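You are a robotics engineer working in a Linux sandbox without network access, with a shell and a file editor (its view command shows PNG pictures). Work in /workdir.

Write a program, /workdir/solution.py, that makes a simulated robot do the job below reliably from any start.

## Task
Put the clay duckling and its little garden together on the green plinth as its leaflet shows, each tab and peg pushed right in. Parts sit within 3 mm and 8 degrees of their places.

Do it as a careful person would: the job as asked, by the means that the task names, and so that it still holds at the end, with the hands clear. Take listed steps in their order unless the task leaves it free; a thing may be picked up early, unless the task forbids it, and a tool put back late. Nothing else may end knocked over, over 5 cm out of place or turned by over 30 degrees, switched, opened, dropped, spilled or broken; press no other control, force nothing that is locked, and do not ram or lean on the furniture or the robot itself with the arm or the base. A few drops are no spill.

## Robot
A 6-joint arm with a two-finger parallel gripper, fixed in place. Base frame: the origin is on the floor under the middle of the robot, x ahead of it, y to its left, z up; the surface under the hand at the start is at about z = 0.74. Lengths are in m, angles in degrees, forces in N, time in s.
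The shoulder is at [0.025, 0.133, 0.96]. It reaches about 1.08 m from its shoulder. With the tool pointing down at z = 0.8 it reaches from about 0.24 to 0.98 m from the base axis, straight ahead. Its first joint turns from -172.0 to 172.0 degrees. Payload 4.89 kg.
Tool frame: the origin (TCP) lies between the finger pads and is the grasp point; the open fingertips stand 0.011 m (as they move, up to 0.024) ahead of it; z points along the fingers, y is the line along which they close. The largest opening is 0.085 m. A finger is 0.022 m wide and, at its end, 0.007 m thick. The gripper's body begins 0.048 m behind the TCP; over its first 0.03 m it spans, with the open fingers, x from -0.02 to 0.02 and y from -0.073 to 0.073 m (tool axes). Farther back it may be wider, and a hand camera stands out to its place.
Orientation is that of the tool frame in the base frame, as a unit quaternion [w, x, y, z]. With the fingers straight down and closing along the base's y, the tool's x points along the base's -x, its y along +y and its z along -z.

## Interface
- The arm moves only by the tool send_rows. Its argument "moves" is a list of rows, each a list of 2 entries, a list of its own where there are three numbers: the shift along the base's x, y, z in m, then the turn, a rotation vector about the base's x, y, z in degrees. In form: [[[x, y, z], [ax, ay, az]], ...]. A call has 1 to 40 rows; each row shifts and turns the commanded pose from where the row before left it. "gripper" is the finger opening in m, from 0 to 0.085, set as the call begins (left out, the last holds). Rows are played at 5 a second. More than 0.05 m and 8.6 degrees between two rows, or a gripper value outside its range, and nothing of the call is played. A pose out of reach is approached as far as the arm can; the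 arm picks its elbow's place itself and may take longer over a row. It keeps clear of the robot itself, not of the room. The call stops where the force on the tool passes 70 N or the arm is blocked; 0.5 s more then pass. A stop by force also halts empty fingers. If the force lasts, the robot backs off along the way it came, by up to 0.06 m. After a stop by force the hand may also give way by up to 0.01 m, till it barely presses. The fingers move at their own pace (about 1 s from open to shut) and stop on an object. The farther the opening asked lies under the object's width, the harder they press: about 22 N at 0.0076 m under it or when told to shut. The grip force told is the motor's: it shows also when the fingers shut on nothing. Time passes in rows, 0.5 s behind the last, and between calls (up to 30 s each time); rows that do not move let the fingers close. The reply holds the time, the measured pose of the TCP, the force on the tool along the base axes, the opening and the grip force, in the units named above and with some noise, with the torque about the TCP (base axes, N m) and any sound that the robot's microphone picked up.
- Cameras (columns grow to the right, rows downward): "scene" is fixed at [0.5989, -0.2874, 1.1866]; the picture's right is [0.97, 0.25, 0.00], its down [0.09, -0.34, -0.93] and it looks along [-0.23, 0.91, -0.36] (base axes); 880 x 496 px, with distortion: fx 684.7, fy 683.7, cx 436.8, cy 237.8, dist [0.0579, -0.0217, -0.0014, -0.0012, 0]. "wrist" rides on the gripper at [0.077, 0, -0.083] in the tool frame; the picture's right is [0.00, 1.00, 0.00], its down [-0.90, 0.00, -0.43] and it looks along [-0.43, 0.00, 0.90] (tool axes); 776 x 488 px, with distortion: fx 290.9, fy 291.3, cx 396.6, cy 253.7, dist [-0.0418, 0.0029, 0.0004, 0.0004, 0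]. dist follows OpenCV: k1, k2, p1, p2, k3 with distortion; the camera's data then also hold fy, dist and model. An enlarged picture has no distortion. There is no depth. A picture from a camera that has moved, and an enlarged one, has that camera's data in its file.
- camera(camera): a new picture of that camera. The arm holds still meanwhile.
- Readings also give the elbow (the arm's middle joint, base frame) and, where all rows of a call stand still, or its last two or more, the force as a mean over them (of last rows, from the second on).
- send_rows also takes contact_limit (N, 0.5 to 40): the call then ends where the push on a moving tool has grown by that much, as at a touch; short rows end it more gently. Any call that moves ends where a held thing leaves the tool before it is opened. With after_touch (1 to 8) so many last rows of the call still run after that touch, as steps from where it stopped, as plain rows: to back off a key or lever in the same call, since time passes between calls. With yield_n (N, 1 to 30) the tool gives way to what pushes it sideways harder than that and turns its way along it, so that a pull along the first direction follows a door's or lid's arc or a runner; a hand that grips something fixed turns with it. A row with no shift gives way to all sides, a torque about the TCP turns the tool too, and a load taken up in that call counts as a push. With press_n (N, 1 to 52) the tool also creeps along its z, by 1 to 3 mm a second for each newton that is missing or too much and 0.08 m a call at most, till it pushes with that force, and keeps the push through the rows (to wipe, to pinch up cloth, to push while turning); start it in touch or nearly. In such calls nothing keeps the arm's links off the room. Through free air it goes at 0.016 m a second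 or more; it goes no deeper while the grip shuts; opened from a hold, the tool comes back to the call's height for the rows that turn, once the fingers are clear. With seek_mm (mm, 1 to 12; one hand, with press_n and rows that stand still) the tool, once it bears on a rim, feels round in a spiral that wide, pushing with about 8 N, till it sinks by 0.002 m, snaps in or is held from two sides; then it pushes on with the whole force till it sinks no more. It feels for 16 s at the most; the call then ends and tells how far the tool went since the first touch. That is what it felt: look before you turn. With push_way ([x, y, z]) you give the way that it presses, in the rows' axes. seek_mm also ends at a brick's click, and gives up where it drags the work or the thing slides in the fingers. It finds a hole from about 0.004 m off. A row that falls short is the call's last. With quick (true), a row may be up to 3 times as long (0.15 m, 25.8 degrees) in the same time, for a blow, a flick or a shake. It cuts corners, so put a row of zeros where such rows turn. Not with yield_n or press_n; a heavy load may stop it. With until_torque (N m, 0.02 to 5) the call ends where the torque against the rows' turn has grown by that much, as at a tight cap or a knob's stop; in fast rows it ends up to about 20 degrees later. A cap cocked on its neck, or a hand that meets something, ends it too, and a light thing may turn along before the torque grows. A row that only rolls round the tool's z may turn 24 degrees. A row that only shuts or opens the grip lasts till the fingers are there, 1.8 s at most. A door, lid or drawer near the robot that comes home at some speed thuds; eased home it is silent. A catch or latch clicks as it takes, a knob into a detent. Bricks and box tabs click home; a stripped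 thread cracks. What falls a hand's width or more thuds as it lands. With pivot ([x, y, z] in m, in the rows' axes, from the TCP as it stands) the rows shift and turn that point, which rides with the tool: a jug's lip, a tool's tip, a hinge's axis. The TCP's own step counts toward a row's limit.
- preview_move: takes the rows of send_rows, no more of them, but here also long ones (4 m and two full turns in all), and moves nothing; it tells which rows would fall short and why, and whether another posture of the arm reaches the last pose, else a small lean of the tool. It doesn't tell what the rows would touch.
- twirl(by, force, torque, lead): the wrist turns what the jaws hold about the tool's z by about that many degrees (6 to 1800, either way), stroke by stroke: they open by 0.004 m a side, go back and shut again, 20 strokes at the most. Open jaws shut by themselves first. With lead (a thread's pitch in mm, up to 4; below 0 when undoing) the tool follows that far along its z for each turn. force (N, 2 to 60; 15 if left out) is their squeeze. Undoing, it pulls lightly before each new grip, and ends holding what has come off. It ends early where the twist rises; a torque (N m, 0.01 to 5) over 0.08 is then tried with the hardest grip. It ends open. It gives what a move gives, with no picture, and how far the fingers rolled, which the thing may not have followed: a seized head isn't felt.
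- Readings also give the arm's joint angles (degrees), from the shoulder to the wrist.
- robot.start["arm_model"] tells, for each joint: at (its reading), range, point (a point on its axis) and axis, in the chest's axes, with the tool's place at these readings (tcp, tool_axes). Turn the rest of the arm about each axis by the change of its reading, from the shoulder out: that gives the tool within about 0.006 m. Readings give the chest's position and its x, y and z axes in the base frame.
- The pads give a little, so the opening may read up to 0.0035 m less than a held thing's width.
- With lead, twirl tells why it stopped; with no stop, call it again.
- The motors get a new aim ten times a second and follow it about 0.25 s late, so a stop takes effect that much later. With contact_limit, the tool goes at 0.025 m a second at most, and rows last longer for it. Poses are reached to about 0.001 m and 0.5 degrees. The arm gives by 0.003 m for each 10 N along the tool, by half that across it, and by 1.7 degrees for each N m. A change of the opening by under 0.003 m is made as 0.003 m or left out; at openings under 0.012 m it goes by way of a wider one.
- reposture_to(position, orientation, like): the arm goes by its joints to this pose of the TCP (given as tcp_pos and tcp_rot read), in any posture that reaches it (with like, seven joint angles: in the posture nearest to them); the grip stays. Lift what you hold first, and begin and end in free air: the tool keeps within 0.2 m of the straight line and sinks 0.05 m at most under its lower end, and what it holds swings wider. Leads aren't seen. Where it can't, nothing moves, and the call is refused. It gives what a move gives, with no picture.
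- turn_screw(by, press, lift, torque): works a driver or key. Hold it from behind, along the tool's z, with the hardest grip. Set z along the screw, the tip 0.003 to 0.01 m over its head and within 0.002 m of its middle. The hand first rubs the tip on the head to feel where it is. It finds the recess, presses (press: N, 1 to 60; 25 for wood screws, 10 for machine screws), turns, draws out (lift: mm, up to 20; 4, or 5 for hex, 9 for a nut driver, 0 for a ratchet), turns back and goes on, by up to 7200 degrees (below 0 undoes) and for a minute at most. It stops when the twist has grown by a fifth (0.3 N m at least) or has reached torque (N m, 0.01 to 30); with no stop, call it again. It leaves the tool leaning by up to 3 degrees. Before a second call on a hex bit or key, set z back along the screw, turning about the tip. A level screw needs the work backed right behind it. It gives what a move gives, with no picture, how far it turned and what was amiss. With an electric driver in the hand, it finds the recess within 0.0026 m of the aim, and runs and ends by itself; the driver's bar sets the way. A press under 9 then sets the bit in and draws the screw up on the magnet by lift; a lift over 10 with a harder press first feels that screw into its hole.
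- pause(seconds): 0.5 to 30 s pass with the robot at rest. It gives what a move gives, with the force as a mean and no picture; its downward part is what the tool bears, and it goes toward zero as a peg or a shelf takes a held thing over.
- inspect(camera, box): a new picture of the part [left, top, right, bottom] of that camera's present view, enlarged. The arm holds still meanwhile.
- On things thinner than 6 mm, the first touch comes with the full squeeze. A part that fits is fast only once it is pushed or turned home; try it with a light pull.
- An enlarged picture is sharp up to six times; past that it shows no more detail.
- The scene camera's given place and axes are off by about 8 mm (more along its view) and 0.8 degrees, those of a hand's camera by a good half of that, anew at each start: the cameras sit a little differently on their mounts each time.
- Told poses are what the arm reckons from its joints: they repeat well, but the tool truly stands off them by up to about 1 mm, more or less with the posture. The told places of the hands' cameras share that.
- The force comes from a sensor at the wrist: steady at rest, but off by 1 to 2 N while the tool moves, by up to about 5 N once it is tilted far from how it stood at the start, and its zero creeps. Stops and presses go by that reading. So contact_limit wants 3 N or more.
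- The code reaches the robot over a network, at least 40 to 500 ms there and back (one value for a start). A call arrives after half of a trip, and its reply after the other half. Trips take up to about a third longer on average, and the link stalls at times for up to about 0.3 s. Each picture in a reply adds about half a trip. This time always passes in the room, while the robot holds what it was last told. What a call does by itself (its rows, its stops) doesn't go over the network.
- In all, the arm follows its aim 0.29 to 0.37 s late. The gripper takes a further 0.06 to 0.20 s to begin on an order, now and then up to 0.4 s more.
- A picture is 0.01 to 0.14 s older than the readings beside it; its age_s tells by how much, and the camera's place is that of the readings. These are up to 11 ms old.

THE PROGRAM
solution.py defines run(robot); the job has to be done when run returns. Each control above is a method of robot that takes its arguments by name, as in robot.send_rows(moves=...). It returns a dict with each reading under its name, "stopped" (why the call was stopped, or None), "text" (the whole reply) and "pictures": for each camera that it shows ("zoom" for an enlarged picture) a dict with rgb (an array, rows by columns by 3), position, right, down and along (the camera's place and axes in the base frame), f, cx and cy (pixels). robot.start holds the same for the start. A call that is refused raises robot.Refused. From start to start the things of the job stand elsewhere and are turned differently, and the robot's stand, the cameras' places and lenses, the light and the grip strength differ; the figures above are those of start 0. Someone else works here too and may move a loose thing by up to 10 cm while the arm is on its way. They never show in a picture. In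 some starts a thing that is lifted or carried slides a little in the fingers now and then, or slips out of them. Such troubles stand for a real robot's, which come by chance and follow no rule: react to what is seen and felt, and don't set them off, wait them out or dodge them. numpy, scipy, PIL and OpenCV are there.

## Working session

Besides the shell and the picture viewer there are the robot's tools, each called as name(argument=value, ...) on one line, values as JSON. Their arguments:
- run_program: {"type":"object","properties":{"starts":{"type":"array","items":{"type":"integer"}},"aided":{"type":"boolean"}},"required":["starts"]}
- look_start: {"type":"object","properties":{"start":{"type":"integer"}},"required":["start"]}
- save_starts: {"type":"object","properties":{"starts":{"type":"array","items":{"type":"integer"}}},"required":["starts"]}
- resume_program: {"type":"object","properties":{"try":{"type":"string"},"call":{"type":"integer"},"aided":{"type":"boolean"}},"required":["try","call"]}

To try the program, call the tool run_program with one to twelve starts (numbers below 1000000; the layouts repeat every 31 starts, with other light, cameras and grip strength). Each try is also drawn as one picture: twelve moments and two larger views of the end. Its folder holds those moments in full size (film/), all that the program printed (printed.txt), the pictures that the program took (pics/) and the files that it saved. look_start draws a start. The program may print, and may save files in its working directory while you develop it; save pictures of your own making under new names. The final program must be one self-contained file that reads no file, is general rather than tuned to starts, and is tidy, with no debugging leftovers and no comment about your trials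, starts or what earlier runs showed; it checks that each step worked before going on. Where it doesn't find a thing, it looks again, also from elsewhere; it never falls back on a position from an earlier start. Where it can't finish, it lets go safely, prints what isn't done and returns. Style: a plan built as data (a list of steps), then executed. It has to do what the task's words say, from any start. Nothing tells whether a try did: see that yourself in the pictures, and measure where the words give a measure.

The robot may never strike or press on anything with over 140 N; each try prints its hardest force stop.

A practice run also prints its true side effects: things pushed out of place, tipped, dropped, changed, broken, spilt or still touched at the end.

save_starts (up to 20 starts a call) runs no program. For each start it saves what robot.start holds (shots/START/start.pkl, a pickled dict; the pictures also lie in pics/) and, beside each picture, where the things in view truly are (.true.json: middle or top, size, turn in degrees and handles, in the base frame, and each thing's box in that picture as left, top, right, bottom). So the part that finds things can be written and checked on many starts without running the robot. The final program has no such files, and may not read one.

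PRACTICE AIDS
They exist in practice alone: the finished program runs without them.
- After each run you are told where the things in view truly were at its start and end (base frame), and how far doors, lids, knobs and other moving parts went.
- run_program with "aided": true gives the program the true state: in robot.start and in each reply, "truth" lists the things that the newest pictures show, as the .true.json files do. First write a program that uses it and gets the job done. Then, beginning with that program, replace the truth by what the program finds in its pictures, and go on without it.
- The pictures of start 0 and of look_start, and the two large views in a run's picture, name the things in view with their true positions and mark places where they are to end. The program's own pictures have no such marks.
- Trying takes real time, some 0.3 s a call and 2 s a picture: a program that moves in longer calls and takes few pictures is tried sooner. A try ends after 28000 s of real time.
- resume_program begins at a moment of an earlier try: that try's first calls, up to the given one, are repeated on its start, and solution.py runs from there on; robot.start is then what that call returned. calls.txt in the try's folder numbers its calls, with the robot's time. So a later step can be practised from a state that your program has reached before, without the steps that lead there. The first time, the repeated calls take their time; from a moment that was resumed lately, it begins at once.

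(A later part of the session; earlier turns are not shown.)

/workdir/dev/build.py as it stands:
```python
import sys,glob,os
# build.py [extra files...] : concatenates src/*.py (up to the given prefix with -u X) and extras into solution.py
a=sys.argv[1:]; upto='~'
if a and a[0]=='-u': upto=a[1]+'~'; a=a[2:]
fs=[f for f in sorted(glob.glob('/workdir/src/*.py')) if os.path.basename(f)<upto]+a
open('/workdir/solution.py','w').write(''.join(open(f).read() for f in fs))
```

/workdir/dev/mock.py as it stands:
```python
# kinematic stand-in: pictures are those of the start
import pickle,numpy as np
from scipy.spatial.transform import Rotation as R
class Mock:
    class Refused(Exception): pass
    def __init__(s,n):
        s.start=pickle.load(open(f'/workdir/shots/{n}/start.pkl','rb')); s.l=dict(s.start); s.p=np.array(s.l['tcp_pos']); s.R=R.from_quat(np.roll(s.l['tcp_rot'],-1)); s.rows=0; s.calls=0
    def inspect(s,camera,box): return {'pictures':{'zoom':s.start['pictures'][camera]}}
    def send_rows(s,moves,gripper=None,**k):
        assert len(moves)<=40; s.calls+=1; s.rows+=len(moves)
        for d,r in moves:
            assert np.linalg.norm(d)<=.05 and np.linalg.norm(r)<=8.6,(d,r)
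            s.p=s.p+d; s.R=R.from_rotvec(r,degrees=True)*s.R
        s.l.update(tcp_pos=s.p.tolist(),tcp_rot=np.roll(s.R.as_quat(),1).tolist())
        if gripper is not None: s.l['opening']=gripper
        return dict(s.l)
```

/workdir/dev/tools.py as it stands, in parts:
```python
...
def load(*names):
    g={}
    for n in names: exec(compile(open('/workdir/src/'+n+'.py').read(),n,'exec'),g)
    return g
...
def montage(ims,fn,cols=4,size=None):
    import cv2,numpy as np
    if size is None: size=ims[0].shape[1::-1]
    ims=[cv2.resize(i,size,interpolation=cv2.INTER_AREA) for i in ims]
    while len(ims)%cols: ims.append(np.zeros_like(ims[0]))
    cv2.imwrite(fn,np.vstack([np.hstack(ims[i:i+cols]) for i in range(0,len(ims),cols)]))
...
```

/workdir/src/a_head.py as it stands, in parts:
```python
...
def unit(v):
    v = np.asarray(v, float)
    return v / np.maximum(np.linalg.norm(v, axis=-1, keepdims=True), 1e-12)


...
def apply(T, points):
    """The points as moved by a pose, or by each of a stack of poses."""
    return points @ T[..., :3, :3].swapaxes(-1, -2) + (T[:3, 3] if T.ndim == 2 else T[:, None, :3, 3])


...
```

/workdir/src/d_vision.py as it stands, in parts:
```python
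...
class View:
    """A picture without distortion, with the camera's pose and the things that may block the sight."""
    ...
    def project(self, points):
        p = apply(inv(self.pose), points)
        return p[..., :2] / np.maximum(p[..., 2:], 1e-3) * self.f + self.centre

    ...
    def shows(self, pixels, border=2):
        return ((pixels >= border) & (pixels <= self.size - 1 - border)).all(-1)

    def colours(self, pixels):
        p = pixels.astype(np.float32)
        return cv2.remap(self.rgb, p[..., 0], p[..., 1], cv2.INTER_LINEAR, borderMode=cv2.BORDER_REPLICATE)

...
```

run_program(starts=[0,1,2,6,9,12])

```text
start 0: the program ran to its end; ended at 29 s after 16 calls; force stops 0; side effects: none; picture: runs/009_start0/film.png
truly, at the start (base frame, m): green plinth middle [0.46, 0.582, 0.802], turned -44.0 degrees; duckling foot middle [0.161, 0.567, 0.748], turned 44.0 degrees; duckling foot middle [0.363, 0.532, 0.748], turned -175.0 degrees; clay toadstool middle [0.495, 0.694, 0.762], turned -17.0 degrees; clay tulip middle [0.455, 0.853, 0.747], turned -157.0 degrees; egg ornament middle [0.435, 0.768, 0.76], turned -144.0 degrees; duckling body middle [0.363, 0.427, 0.763], turned -88.0 degrees; duckling wing middle [0.218, 0.555, 0.746], turned -28.0 degrees; duckling wing middle [0.376, 0.829, 0.746], turned 129.0 degrees; duckling tail middle [0.295, 0.747, 0.746], turned 77.0 degrees; bow collar middle [0.687, 0.46, 0.745], turned 59.0 degrees; duckling head middle [0.529, 0.471, 0.758], turned 77.0 degrees; duckling beak middle [0.587, 0.537, 0.745], turned 45.0 degrees; duckling hat middle [0.591, 0.345, 0.751], turned -173.0 degrees; hat bobble middle [0.569, 0.629, 0.752], turned -154.0 degrees; carousel bunny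 middle [0.623, 0.237, 0.786], turned -45.0 degrees
truly, at the end (base frame, m): green plinth middle [0.46, 0.582, 0.802], turned -44.0 degrees; duckling foot middle [0.161, 0.567, 0.748], turned 44.0 degrees; duckling foot middle [0.363, 0.532, 0.748], turned -175.0 degrees; clay toadstool middle [0.495, 0.694, 0.762], turned -17.0 degrees; clay tulip middle [0.455, 0.853, 0.747], turned -157.0 degrees; egg ornament middle [0.435, 0.768, 0.76], turned -144.0 degrees; duckling body middle [0.363, 0.427, 0.763], turned -88.0 degrees; duckling wing middle [0.218, 0.555, 0.746], turned -28.0 degrees; duckling wing middle [0.376, 0.829, 0.746], turned 129.0 degrees; duckling tail middle [0.295, 0.747, 0.746], turned 77.0 degrees; bow collar middle [0.687, 0.46, 0.745], turned 59.0 degrees; duckling head middle [0.529, 0.471, 0.758], turned 77.0 degrees; duckling beak middle [0.587, 0.537, 0.745], turned 45.0 degrees; duckling hat middle [0.591, 0.345, 0.751], turned -173.0 degrees; hat bobble middle [0.569, 0.629, 0.752], turned -154.0 degrees; slotted drying block middle [0.263, 0.673, 0.75], turned -45.0 degrees
start 1798440269.875076
mat 0.4099898636341095 0.6268529295921326 0.6575079560279846 0.30108630657196045 -45.76082611083986
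0 -0.02 (0, 0, -15) 14 True None [-0.3  0.   0.2]
0.26 -0.17 (0, 0, 0) 12 True None [0.  0.  0.4]
0.26 0.08 (8, 150, 0) 10 True None [ 0.1 -0.7  0. ]
0.02 0.08 (8, 210, 0) 9 True None [-0.5 -0.1 -0.4]
-0.21 0.09 (16, 240, 0) 9 True None [-0.2 -0.1 -0.4]
-0.21 -0.16 (0, 0, 0) 8 True None [ 0.  -0.2 -0.4]
0.02 -0.17 (0, 0, 0) 9 True None [ 0.3 -0.1  0.1]
real 37.93113994598389 1798440307.808388

start 1: the program ran to its end; ended at 24 s after 16 calls; force stops 0; side effects: none; picture: runs/009_start1/film.png
truly, at the start (base frame, m): green plinth middle [0.453, -0.554, 0.802], turned -136.0 degrees; duckling foot middle [0.543, -0.453, 0.748], turned -61.0 degrees; duckling foot middle [0.301, -0.431, 0.748], turned -35.0 degrees; clay toadstool middle [0.78, -0.313, 0.762], turned -23.0 degrees; clay tulip middle [0.415, -0.382, 0.747], turned -38.0 degrees; egg ornament middle [0.849, -0.433, 0.76], turned 83.0 degrees; duckling body middle [0.605, -0.576, 0.763], turned 134.0 degrees; duckling wing middle [0.659, -0.209, 0.746], turned -144.0 degrees; duckling wing middle [0.479, -0.27, 0.746], turned -100.0 degrees; duckling tail middle [0.348, -0.451, 0.746], turned 142.0 degrees; bow collar middle [0.484, -0.704, 0.745], turned -36.0 degrees; duckling head middle [0.415, -0.755, 0.758], turned 147.0 degrees; duckling beak middle [0.849, -0.511, 0.745], turned 89.0 degrees; duckling hat middle [0.317, -0.612, 0.751], turned 149.0 degrees; hat bobble middle [0.67, -0.599, 0.752], turned 23.0 degrees; carousel bunny middle [0.202, -0.729, 0.786], turned -135.0 degrees
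truly, at the end (base frame, m): green plinth middle [0.453, -0.554, 0.802], turned -136.0 degrees; duckling foot middle [0.543, -0.453, 0.748], turned -61.0 degrees; duckling foot middle [0.301, -0.431, 0.748], turned -35.0 degrees; clay toadstool middle [0.78, -0.313, 0.762], turned -23.0 degrees; clay tulip middle [0.415, -0.382, 0.747], turned -38.0 degrees; egg ornament middle [0.849, -0.433, 0.76], turned 83.0 degrees; duckling body middle [0.605, -0.576, 0.763], turned 134.0 degrees; duckling wing middle [0.659, -0.209, 0.746], turned -144.0 degrees; duckling wing middle [0.479, -0.27, 0.746], turned -100.0 degrees; duckling tail middle [0.348, -0.451, 0.746], turned 142.0 degrees; bow collar middle [0.484, -0.704, 0.745], turned -36.0 degrees; duckling head middle [0.415, -0.755, 0.758], turned 147.0 degrees; duckling beak middle [0.849, -0.511, 0.745], turned 89.0 degrees; duckling hat middle [0.317, -0.612, 0.751], turned 149.0 degrees; hat bobble middle [0.67, -0.599, 0.752], turned 23.0 degrees; slotted drying block middle [0.638, -0.369, 0.75], turned -135.0 degrees
start 1798440284.1527748
mat 0.5761871337890625 -0.5246981382369995 0.6417351961135864 0.2998402416706085 -135.35873413085938
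0 -0.02 (8, 90, 0) 17 True None [-0.3 -0.2 -0.3]
0.26 -0.17 (0, 0, 0) 12 True None [-0.2  0.2 -0.1]
0.26 0.08 (16, 90, 0) 9 True None [-0.6  0.4  0.4]
0.02 0.08 (8, 120, 0) 9 True None [ 0.2 -0.2 -0.2]
-0.21 0.09 (16, 150, 0) 9 True None [0.2 0.2 0.3]
-0.21 -0.16 (0, 0, 0) 8 True None [-0.5  0.  -0. ]
0.02 -0.17 (0, 0, 0) 9 True None [-0.1 -0.3  0.1]
real 33.464723348617554 1798440317.6192353

start 2: the program ran to its end; ended at 25 s after 16 calls; force stops 0; side effects: none; picture: runs/009_start2/film.png
truly, at the start (base frame, m): green plinth middle [0.519, 0.617, 0.802], turned -43.0 degrees; duckling foot middle [0.127, 0.668, 0.748], turned -178.0 degrees; duckling foot middle [0.405, 0.966, 0.748], turned -73.0 degrees; clay toadstool middle [0.302, 0.897, 0.762], turned -176.0 degrees; clay tulip middle [0.2, 0.527, 0.747], turned 138.0 degrees; egg ornament middle [0.37, 0.568, 0.76], turned 13.0 degrees; duckling body middle [0.644, 0.423, 0.763], turned -30.0 degrees; duckling wing middle [0.28, 0.839, 0.747], turned 141.0 degrees; duckling wing middle [0.224, 0.802, 0.746], turned 125.0 degrees; duckling tail middle [0.627, 0.527, 0.746], turned -139.0 degrees; bow collar middle [0.468, 0.467, 0.745], turned 90.0 degrees; duckling head middle [0.706, 0.554, 0.758], turned -114.0 degrees; duckling beak middle [0.296, 0.672, 0.745], turned -9.0 degrees; duckling hat middle [0.503, 0.391, 0.751], turned 57.0 degrees; hat bobble middle [0.471, 0.852, 0.752], turned 14.0 degrees; slotted drying block middle [0.333, 0.744, 0.75], turned -45.0 degrees
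truly, at the end (base frame, m): green plinth middle [0.519, 0.617, 0.802], turned -43.0 degrees; duckling foot middle [0.127, 0.668, 0.748], turned -178.0 degrees; duckling foot middle [0.405, 0.966, 0.748], turned -73.0 degrees; clay toadstool middle [0.302, 0.897, 0.762], turned -176.0 degrees; clay tulip middle [0.2, 0.527, 0.747], turned 138.0 degrees; egg ornament middle [0.37, 0.568, 0.76], turned 13.0 degrees; duckling body middle [0.644, 0.423, 0.763], turned -30.0 degrees; duckling wing middle [0.28, 0.839, 0.747], turned 141.0 degrees; duckling wing middle [0.224, 0.802, 0.746], turned 125.0 degrees; duckling tail middle [0.627, 0.527, 0.746], turned -139.0 degrees; bow collar middle [0.468, 0.467, 0.745], turned 90.0 degrees; duckling head middle [0.706, 0.554, 0.758], turned -114.0 degrees; duckling beak middle [0.296, 0.672, 0.745], turned -9.0 degrees; duckling hat middle [0.503, 0.391, 0.751], turned 57.0 degrees; hat bobble middle [0.471, 0.852, 0.752], turned 14.0 degrees; slotted drying block middle [0.333, 0.744, 0.75], turned -45.0 degrees
start 1798440269.448783
mat 0.4859762191772461 0.6411820650100708 0.6139523386955261 0.2839680314064026 -44.880607604980476
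0 -0.02 (8, 210, 0) 12 True None [-0.  -0.1  0.3]
0.26 -0.17 (0, 0, 0) 12 True None [-0.3  0.1 -0.1]
0.26 0.08 (16, 180, 0) 9 True None [ 0.3 -0.3 -0.3]
0.02 0.08 (16, 210, 0) 9 True None [-0.1 -0.4  0.1]
-0.21 0.09 (24, 240, 0) 8 True None [-0.4 -0.1  0.4]
-0.21 -0.16 (0, 0, 0) 7 True None [0.5 0.3 0.1]
0.02 -0.17 (0, 0, 0) 9 True None [-0.1 -0.2 -0.3]
real 34.49704670906067 1798440303.9478383

start 6: the program ran to its end; ended at 26 s after 16 calls; force stops 0; side effects: none; picture: runs/009_start6/film.png
truly, at the start (base frame, m): green plinth middle [0.471, 0.585, 0.802], turned -68.0 degrees; duckling foot middle [0.175, 0.773, 0.751], turned 3.0 degrees; duckling foot middle [0.283, 0.548, 0.748], turned -100.0 degrees; clay toadstool middle [0.315, 0.503, 0.762], turned -138.0 degrees; clay tulip middle [0.241, 0.482, 0.747], turned -113.0 degrees; egg ornament middle [0.357, 0.53, 0.76], turned 82.0 degrees; duckling body middle [0.392, 0.478, 0.763], turned 145.0 degrees; duckling wing middle [0.143, 0.498, 0.746], turned -96.0 degrees; duckling wing middle [0.347, 0.941, 0.746], turned 32.0 degrees; duckling tail middle [0.095, 0.612, 0.746], turned 18.0 degrees; bow collar middle [0.52, 0.365, 0.745], turned 63.0 degrees; duckling head middle [0.607, 0.457, 0.758], turned -142.0 degrees; duckling beak middle [0.531, 0.462, 0.745], turned -28.0 degrees; duckling hat middle [0.31, 0.434, 0.751], turned 135.0 degrees; hat bobble middle [0.239, 0.823, 0.752], turned -24.0 degrees; slotted drying block middle [0.263, 0.673, 0.75], turned -45.0 degrees
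truly, at the end (base frame, m): green plinth middle [0.471, 0.585, 0.802], turned -68.0 degrees; duckling foot middle [0.175, 0.773, 0.751], turned 3.0 degrees; duckling foot middle [0.283, 0.548, 0.748], turned -100.0 degrees; clay toadstool middle [0.315, 0.503, 0.762], turned -138.0 degrees; clay tulip middle [0.241, 0.482, 0.747], turned -113.0 degrees; egg ornament middle [0.357, 0.53, 0.76], turned 82.0 degrees; duckling body middle [0.392, 0.478, 0.763], turned 145.0 degrees; duckling wing middle [0.143, 0.498, 0.746], turned -96.0 degrees; duckling wing middle [0.347, 0.941, 0.746], turned 32.0 degrees; duckling tail middle [0.095, 0.612, 0.746], turned 18.0 degrees; bow collar middle [0.52, 0.365, 0.745], turned 63.0 degrees; duckling head middle [0.607, 0.457, 0.758], turned -142.0 degrees; duckling beak middle [0.531, 0.462, 0.745], turned -28.0 degrees; duckling hat middle [0.31, 0.434, 0.751], turned 135.0 degrees; hat bobble middle [0.239, 0.823, 0.752], turned -24.0 degrees; slotted drying block middle [0.263, 0.673, 0.75], turned -45.0 degrees
start 1798440269.9819047
mat 0.4315458834171295 0.5845292210578918 0.6215142011642456 0.29857057332992554 -44.538818359375014
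0 -0.02 (0, 0, 0) 15 True None [-0.1 -0.1 -0.2]
0.26 -0.17 (0, 0, 0) 12 True None [-0.1  0.1 -0. ]
0.26 0.08 (8, 150, 0) 10 True None [-0.3 -0.2 -0.1]
0.02 0.08 (8, 180, 0) 9 True None [-0.5  0.1 -0.2]
-0.21 0.09 (16, 240, 0) 8 True None [-0.4  0.1 -0.5]
-0.21 -0.16 (0, 0, 0) 8 True None [ 0.3 -0.1  0.2]
0.02 -0.17 (0, 0, 0) 9 True None [ 0.1 -0.2  0.1]
real 34.436010122299194 1798440304.4200988

start 9: the program ran to its end; ended at 26 s after 16 calls; force stops 0; side effects: none; picture: runs/009_start9/film.png
truly, at the start (base frame, m): green plinth middle [0.454, 0.565, 0.802], turned -44.0 degrees; duckling foot middle [0.26, 0.763, 0.748], turned -51.0 degrees; duckling foot middle [0.514, 0.672, 0.748], turned -117.0 degrees; clay toadstool middle [0.222, 0.804, 0.762], turned 83.0 degrees; clay tulip middle [0.469, 0.727, 0.747], turned -101.0 degrees; egg ornament middle [0.436, 0.67, 0.751], turned -116.0 degrees; duckling body middle [0.527, 0.359, 0.763], turned 167.0 degrees; duckling wing middle [0.5, 0.709, 0.746], turned -41.0 degrees; duckling wing middle [0.386, 0.48, 0.747], turned -174.0 degrees; duckling tail middle [0.309, 0.364, 0.746], turned -80.0 degrees; bow collar middle [0.589, 0.536, 0.745], turned 134.0 degrees; duckling head middle [0.621, 0.442, 0.758], turned -128.0 degrees; duckling beak middle [0.235, 0.696, 0.745], turned -146.0 degrees; duckling hat middle [0.559, 0.62, 0.751], turned 117.0 degrees; hat bobble middle [0.385, 0.865, 0.752], turned -150.0 degrees; carousel bunny middle [0.623, 0.237, 0.786], turned -45.0 degrees
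truly, at the end (base frame, m): green plinth middle [0.454, 0.565, 0.802], turned -44.0 degrees; duckling foot middle [0.26, 0.763, 0.748], turned -51.0 degrees; duckling foot middle [0.514, 0.672, 0.748], turned -117.0 degrees; clay toadstool middle [0.222, 0.804, 0.762], turned 83.0 degrees; clay tulip middle [0.469, 0.727, 0.747], turned -101.0 degrees; egg ornament middle [0.436, 0.67, 0.751], turned -116.0 degrees; duckling body middle [0.527, 0.359, 0.763], turned 167.0 degrees; duckling wing middle [0.5, 0.709, 0.746], turned -41.0 degrees; duckling wing middle [0.386, 0.48, 0.747], turned -174.0 degrees; duckling tail middle [0.309, 0.364, 0.746], turned -80.0 degrees; bow collar middle [0.589, 0.536, 0.745], turned 134.0 degrees; duckling head middle [0.621, 0.442, 0.758], turned -128.0 degrees; duckling beak middle [0.235, 0.696, 0.745], turned -146.0 degrees; duckling hat middle [0.559, 0.62, 0.751], turned 117.0 degrees; hat bobble middle [0.385, 0.865, 0.752], turned -150.0 degrees; slotted drying block middle [0.206, 0.631, 0.75], turned -37.0 degrees
start 1798440269.7792053
mat 0.41941434144973755 0.6000521183013916 0.6374268531799316 0.28709062933921814 -45.789619445800795
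0 -0.02 (0, 0, 0) 13 True None [ 0.  -0.5 -0.4]
0.26 -0.17 (0, 0, 0) 12 True None [ 0.2  0.3 -0. ]
0.26 0.08 (8, 150, 0) 10 True None [-0.1  0.2 -0.1]
0.02 0.08 (8, 180, 0) 9 True None [0.  0.1 0.4]
-0.21 0.09 (16, 240, 0) 8 True None [-0.1 -0.2  0.1]
-0.21 -0.16 (0, 0, 0) 8 True None [ 0.4  0.1 -0.3]
0.02 -0.17 (0, 0, 0) 9 True None [-0.  0. -0.]
real 36.18614912033081 1798440305.967401

start 12: the program ran to its end; ended at 24 s after 16 calls; force stops 0; side effects: none; picture: runs/009_start12/film.png
truly, at the start (base frame, m): green plinth middle [0.472, 0.559, 0.802], turned 117.0 degrees; duckling foot middle [0.29, 0.908, 0.748], turned 156.0 degrees; duckling foot middle [0.283, 0.5, 0.748], turned 108.0 degrees; clay toadstool middle [0.559, 0.758, 0.762], turned 88.0 degrees; clay tulip middle [0.143, 0.732, 0.747], turned -109.0 degrees; egg ornament middle [0.513, 0.706, 0.76], turned 39.0 degrees; duckling body middle [0.728, 0.461, 0.763], turned -120.0 degrees; duckling wing middle [0.331, 0.867, 0.747], turned 63.0 degrees; duckling wing middle [0.565, 0.654, 0.746], turned -61.0 degrees; duckling tail middle [0.238, 0.842, 0.746], turned 9.0 degrees; bow collar middle [0.602, 0.398, 0.745], turned 119.0 degrees; duckling head middle [0.63, 0.695, 0.758], turned -34.0 degrees; duckling beak middle [0.651, 0.601, 0.745], turned -84.0 degrees; duckling hat middle [0.457, 0.369, 0.751], turned 58.0 degrees; hat bobble middle [0.397, 0.933, 0.752], turned -110.0 degrees; slotted drying block middle [0.334, 0.744, 0.75], turned -45.0 degrees
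truly, at the end (base frame, m): green plinth middle [0.472, 0.559, 0.802], turned 117.0 degrees; duckling foot middle [0.29, 0.908, 0.748], turned 156.0 degrees; duckling foot middle [0.283, 0.5, 0.748], turned 108.0 degrees; clay toadstool middle [0.559, 0.758, 0.762], turned 88.0 degrees; clay tulip middle [0.143, 0.732, 0.747], turned -109.0 degrees; egg ornament middle [0.513, 0.706, 0.76], turned 39.0 degrees; duckling body middle [0.728, 0.461, 0.763], turned -120.0 degrees; duckling wing middle [0.331, 0.867, 0.747], turned 63.0 degrees; duckling wing middle [0.565, 0.654, 0.746], turned -61.0 degrees; duckling tail middle [0.238, 0.842, 0.746], turned 9.0 degrees; bow collar middle [0.602, 0.398, 0.745], turned 119.0 degrees; duckling head middle [0.63, 0.695, 0.758], turned -34.0 degrees; duckling beak middle [0.651, 0.601, 0.745], turned -84.0 degrees; duckling hat middle [0.457, 0.369, 0.751], turned 58.0 degrees; hat bobble middle [0.397, 0.933, 0.752], turned -110.0 degrees; slotted drying block middle [0.334, 0.744, 0.75], turned -45.0 degrees
start 1798440282.711567
mat 0.48001474142074585 0.6699869632720947 0.6291043162345886 0.2979074716567993 -44.371639251708984
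0 -0.02 (8, 210, 0) 13 True None [-0.1  0.5  0.2]
0.26 -0.17 (0, 0, 0) 12 True None [-0.1 -0.1 -0.1]
0.26 0.08 (16, 210, 0) 8 True None [-0.2 -0.1  0. ]
0.02 0.08 (16, 210, 0) 10 True None [ 0.2 -0.3 -0.6]
-0.21 0.09 (24, 240, 0) 8 True None [-0.2  0.1 -0. ]
-0.21 -0.16 (0, 0, 0) 7 True None [ 0.2  0.  -0.1]
0.02 -0.17 (0, 0, 0) 9 True None [-0.9  0.1 -0.5]
real 31.33169388771057 1798440314.0449243
```

```bash
cd /workdir
cat > /tmp/m.py <<'E'
import sys,json,time; sys.path.insert(0,'/workdir/dev')
from tools import *
g=load('a_head','b0_paint','b_shape','d_vision'); globals().update(g)
ims=[]
for s in (0,1,2,6,9,12):
    M,O=pickle.load(open(f'/workdir/runs/009_start{s}/out.pkl','rb'))
    G=np.stack(np.meshgrid(np.arange(-.45,.55,.0015),np.arange(.45,-.5,-.0015),[0.]),-1)[:,:,0]; W=apply(M,G)
    best=np.full(G.shape[:2],-1.); im=np.zeros(G.shape)
    for o in O[1:]:
        v=View(o['pic']); px=v.project(W); ok=v.shows(px)&((px[...,1]<290)|((abs(px[...,0]-396)<85)&(px[...,1]<440)))
        q=np.where(ok,unit(v.eye-W)[...,2],-1); im[q>best]=v.colours(px)[q>best]; best=np.maximum(best,q)
    im=np.clip(im[:,:,::-1]*1.25,0,255).astype(np.uint8).copy()
    for x in np.arange(-.4,.55,.1):
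        for y in np.arange(-.4,.45,.1): cv2.drawMarker(im,(int((x+.45)/.0015),int((.45-y)/.0015)),(0,255,255) if abs(x)+abs(y)>.01 else (0,0,255),0,6)
    ims.append(im)
montage(ims,'/tmp/a.png',3)
M,O=pickle.load(open(f'/workdir/runs/009_start12/out.pkl','rb'))
montage([o['pic']['rgb'][:,:,::-1] for o in O[1:]],'/tmp/b.png',3,(660,415))
E
python3 /tmp/m.py
```

```text
(no output)
```

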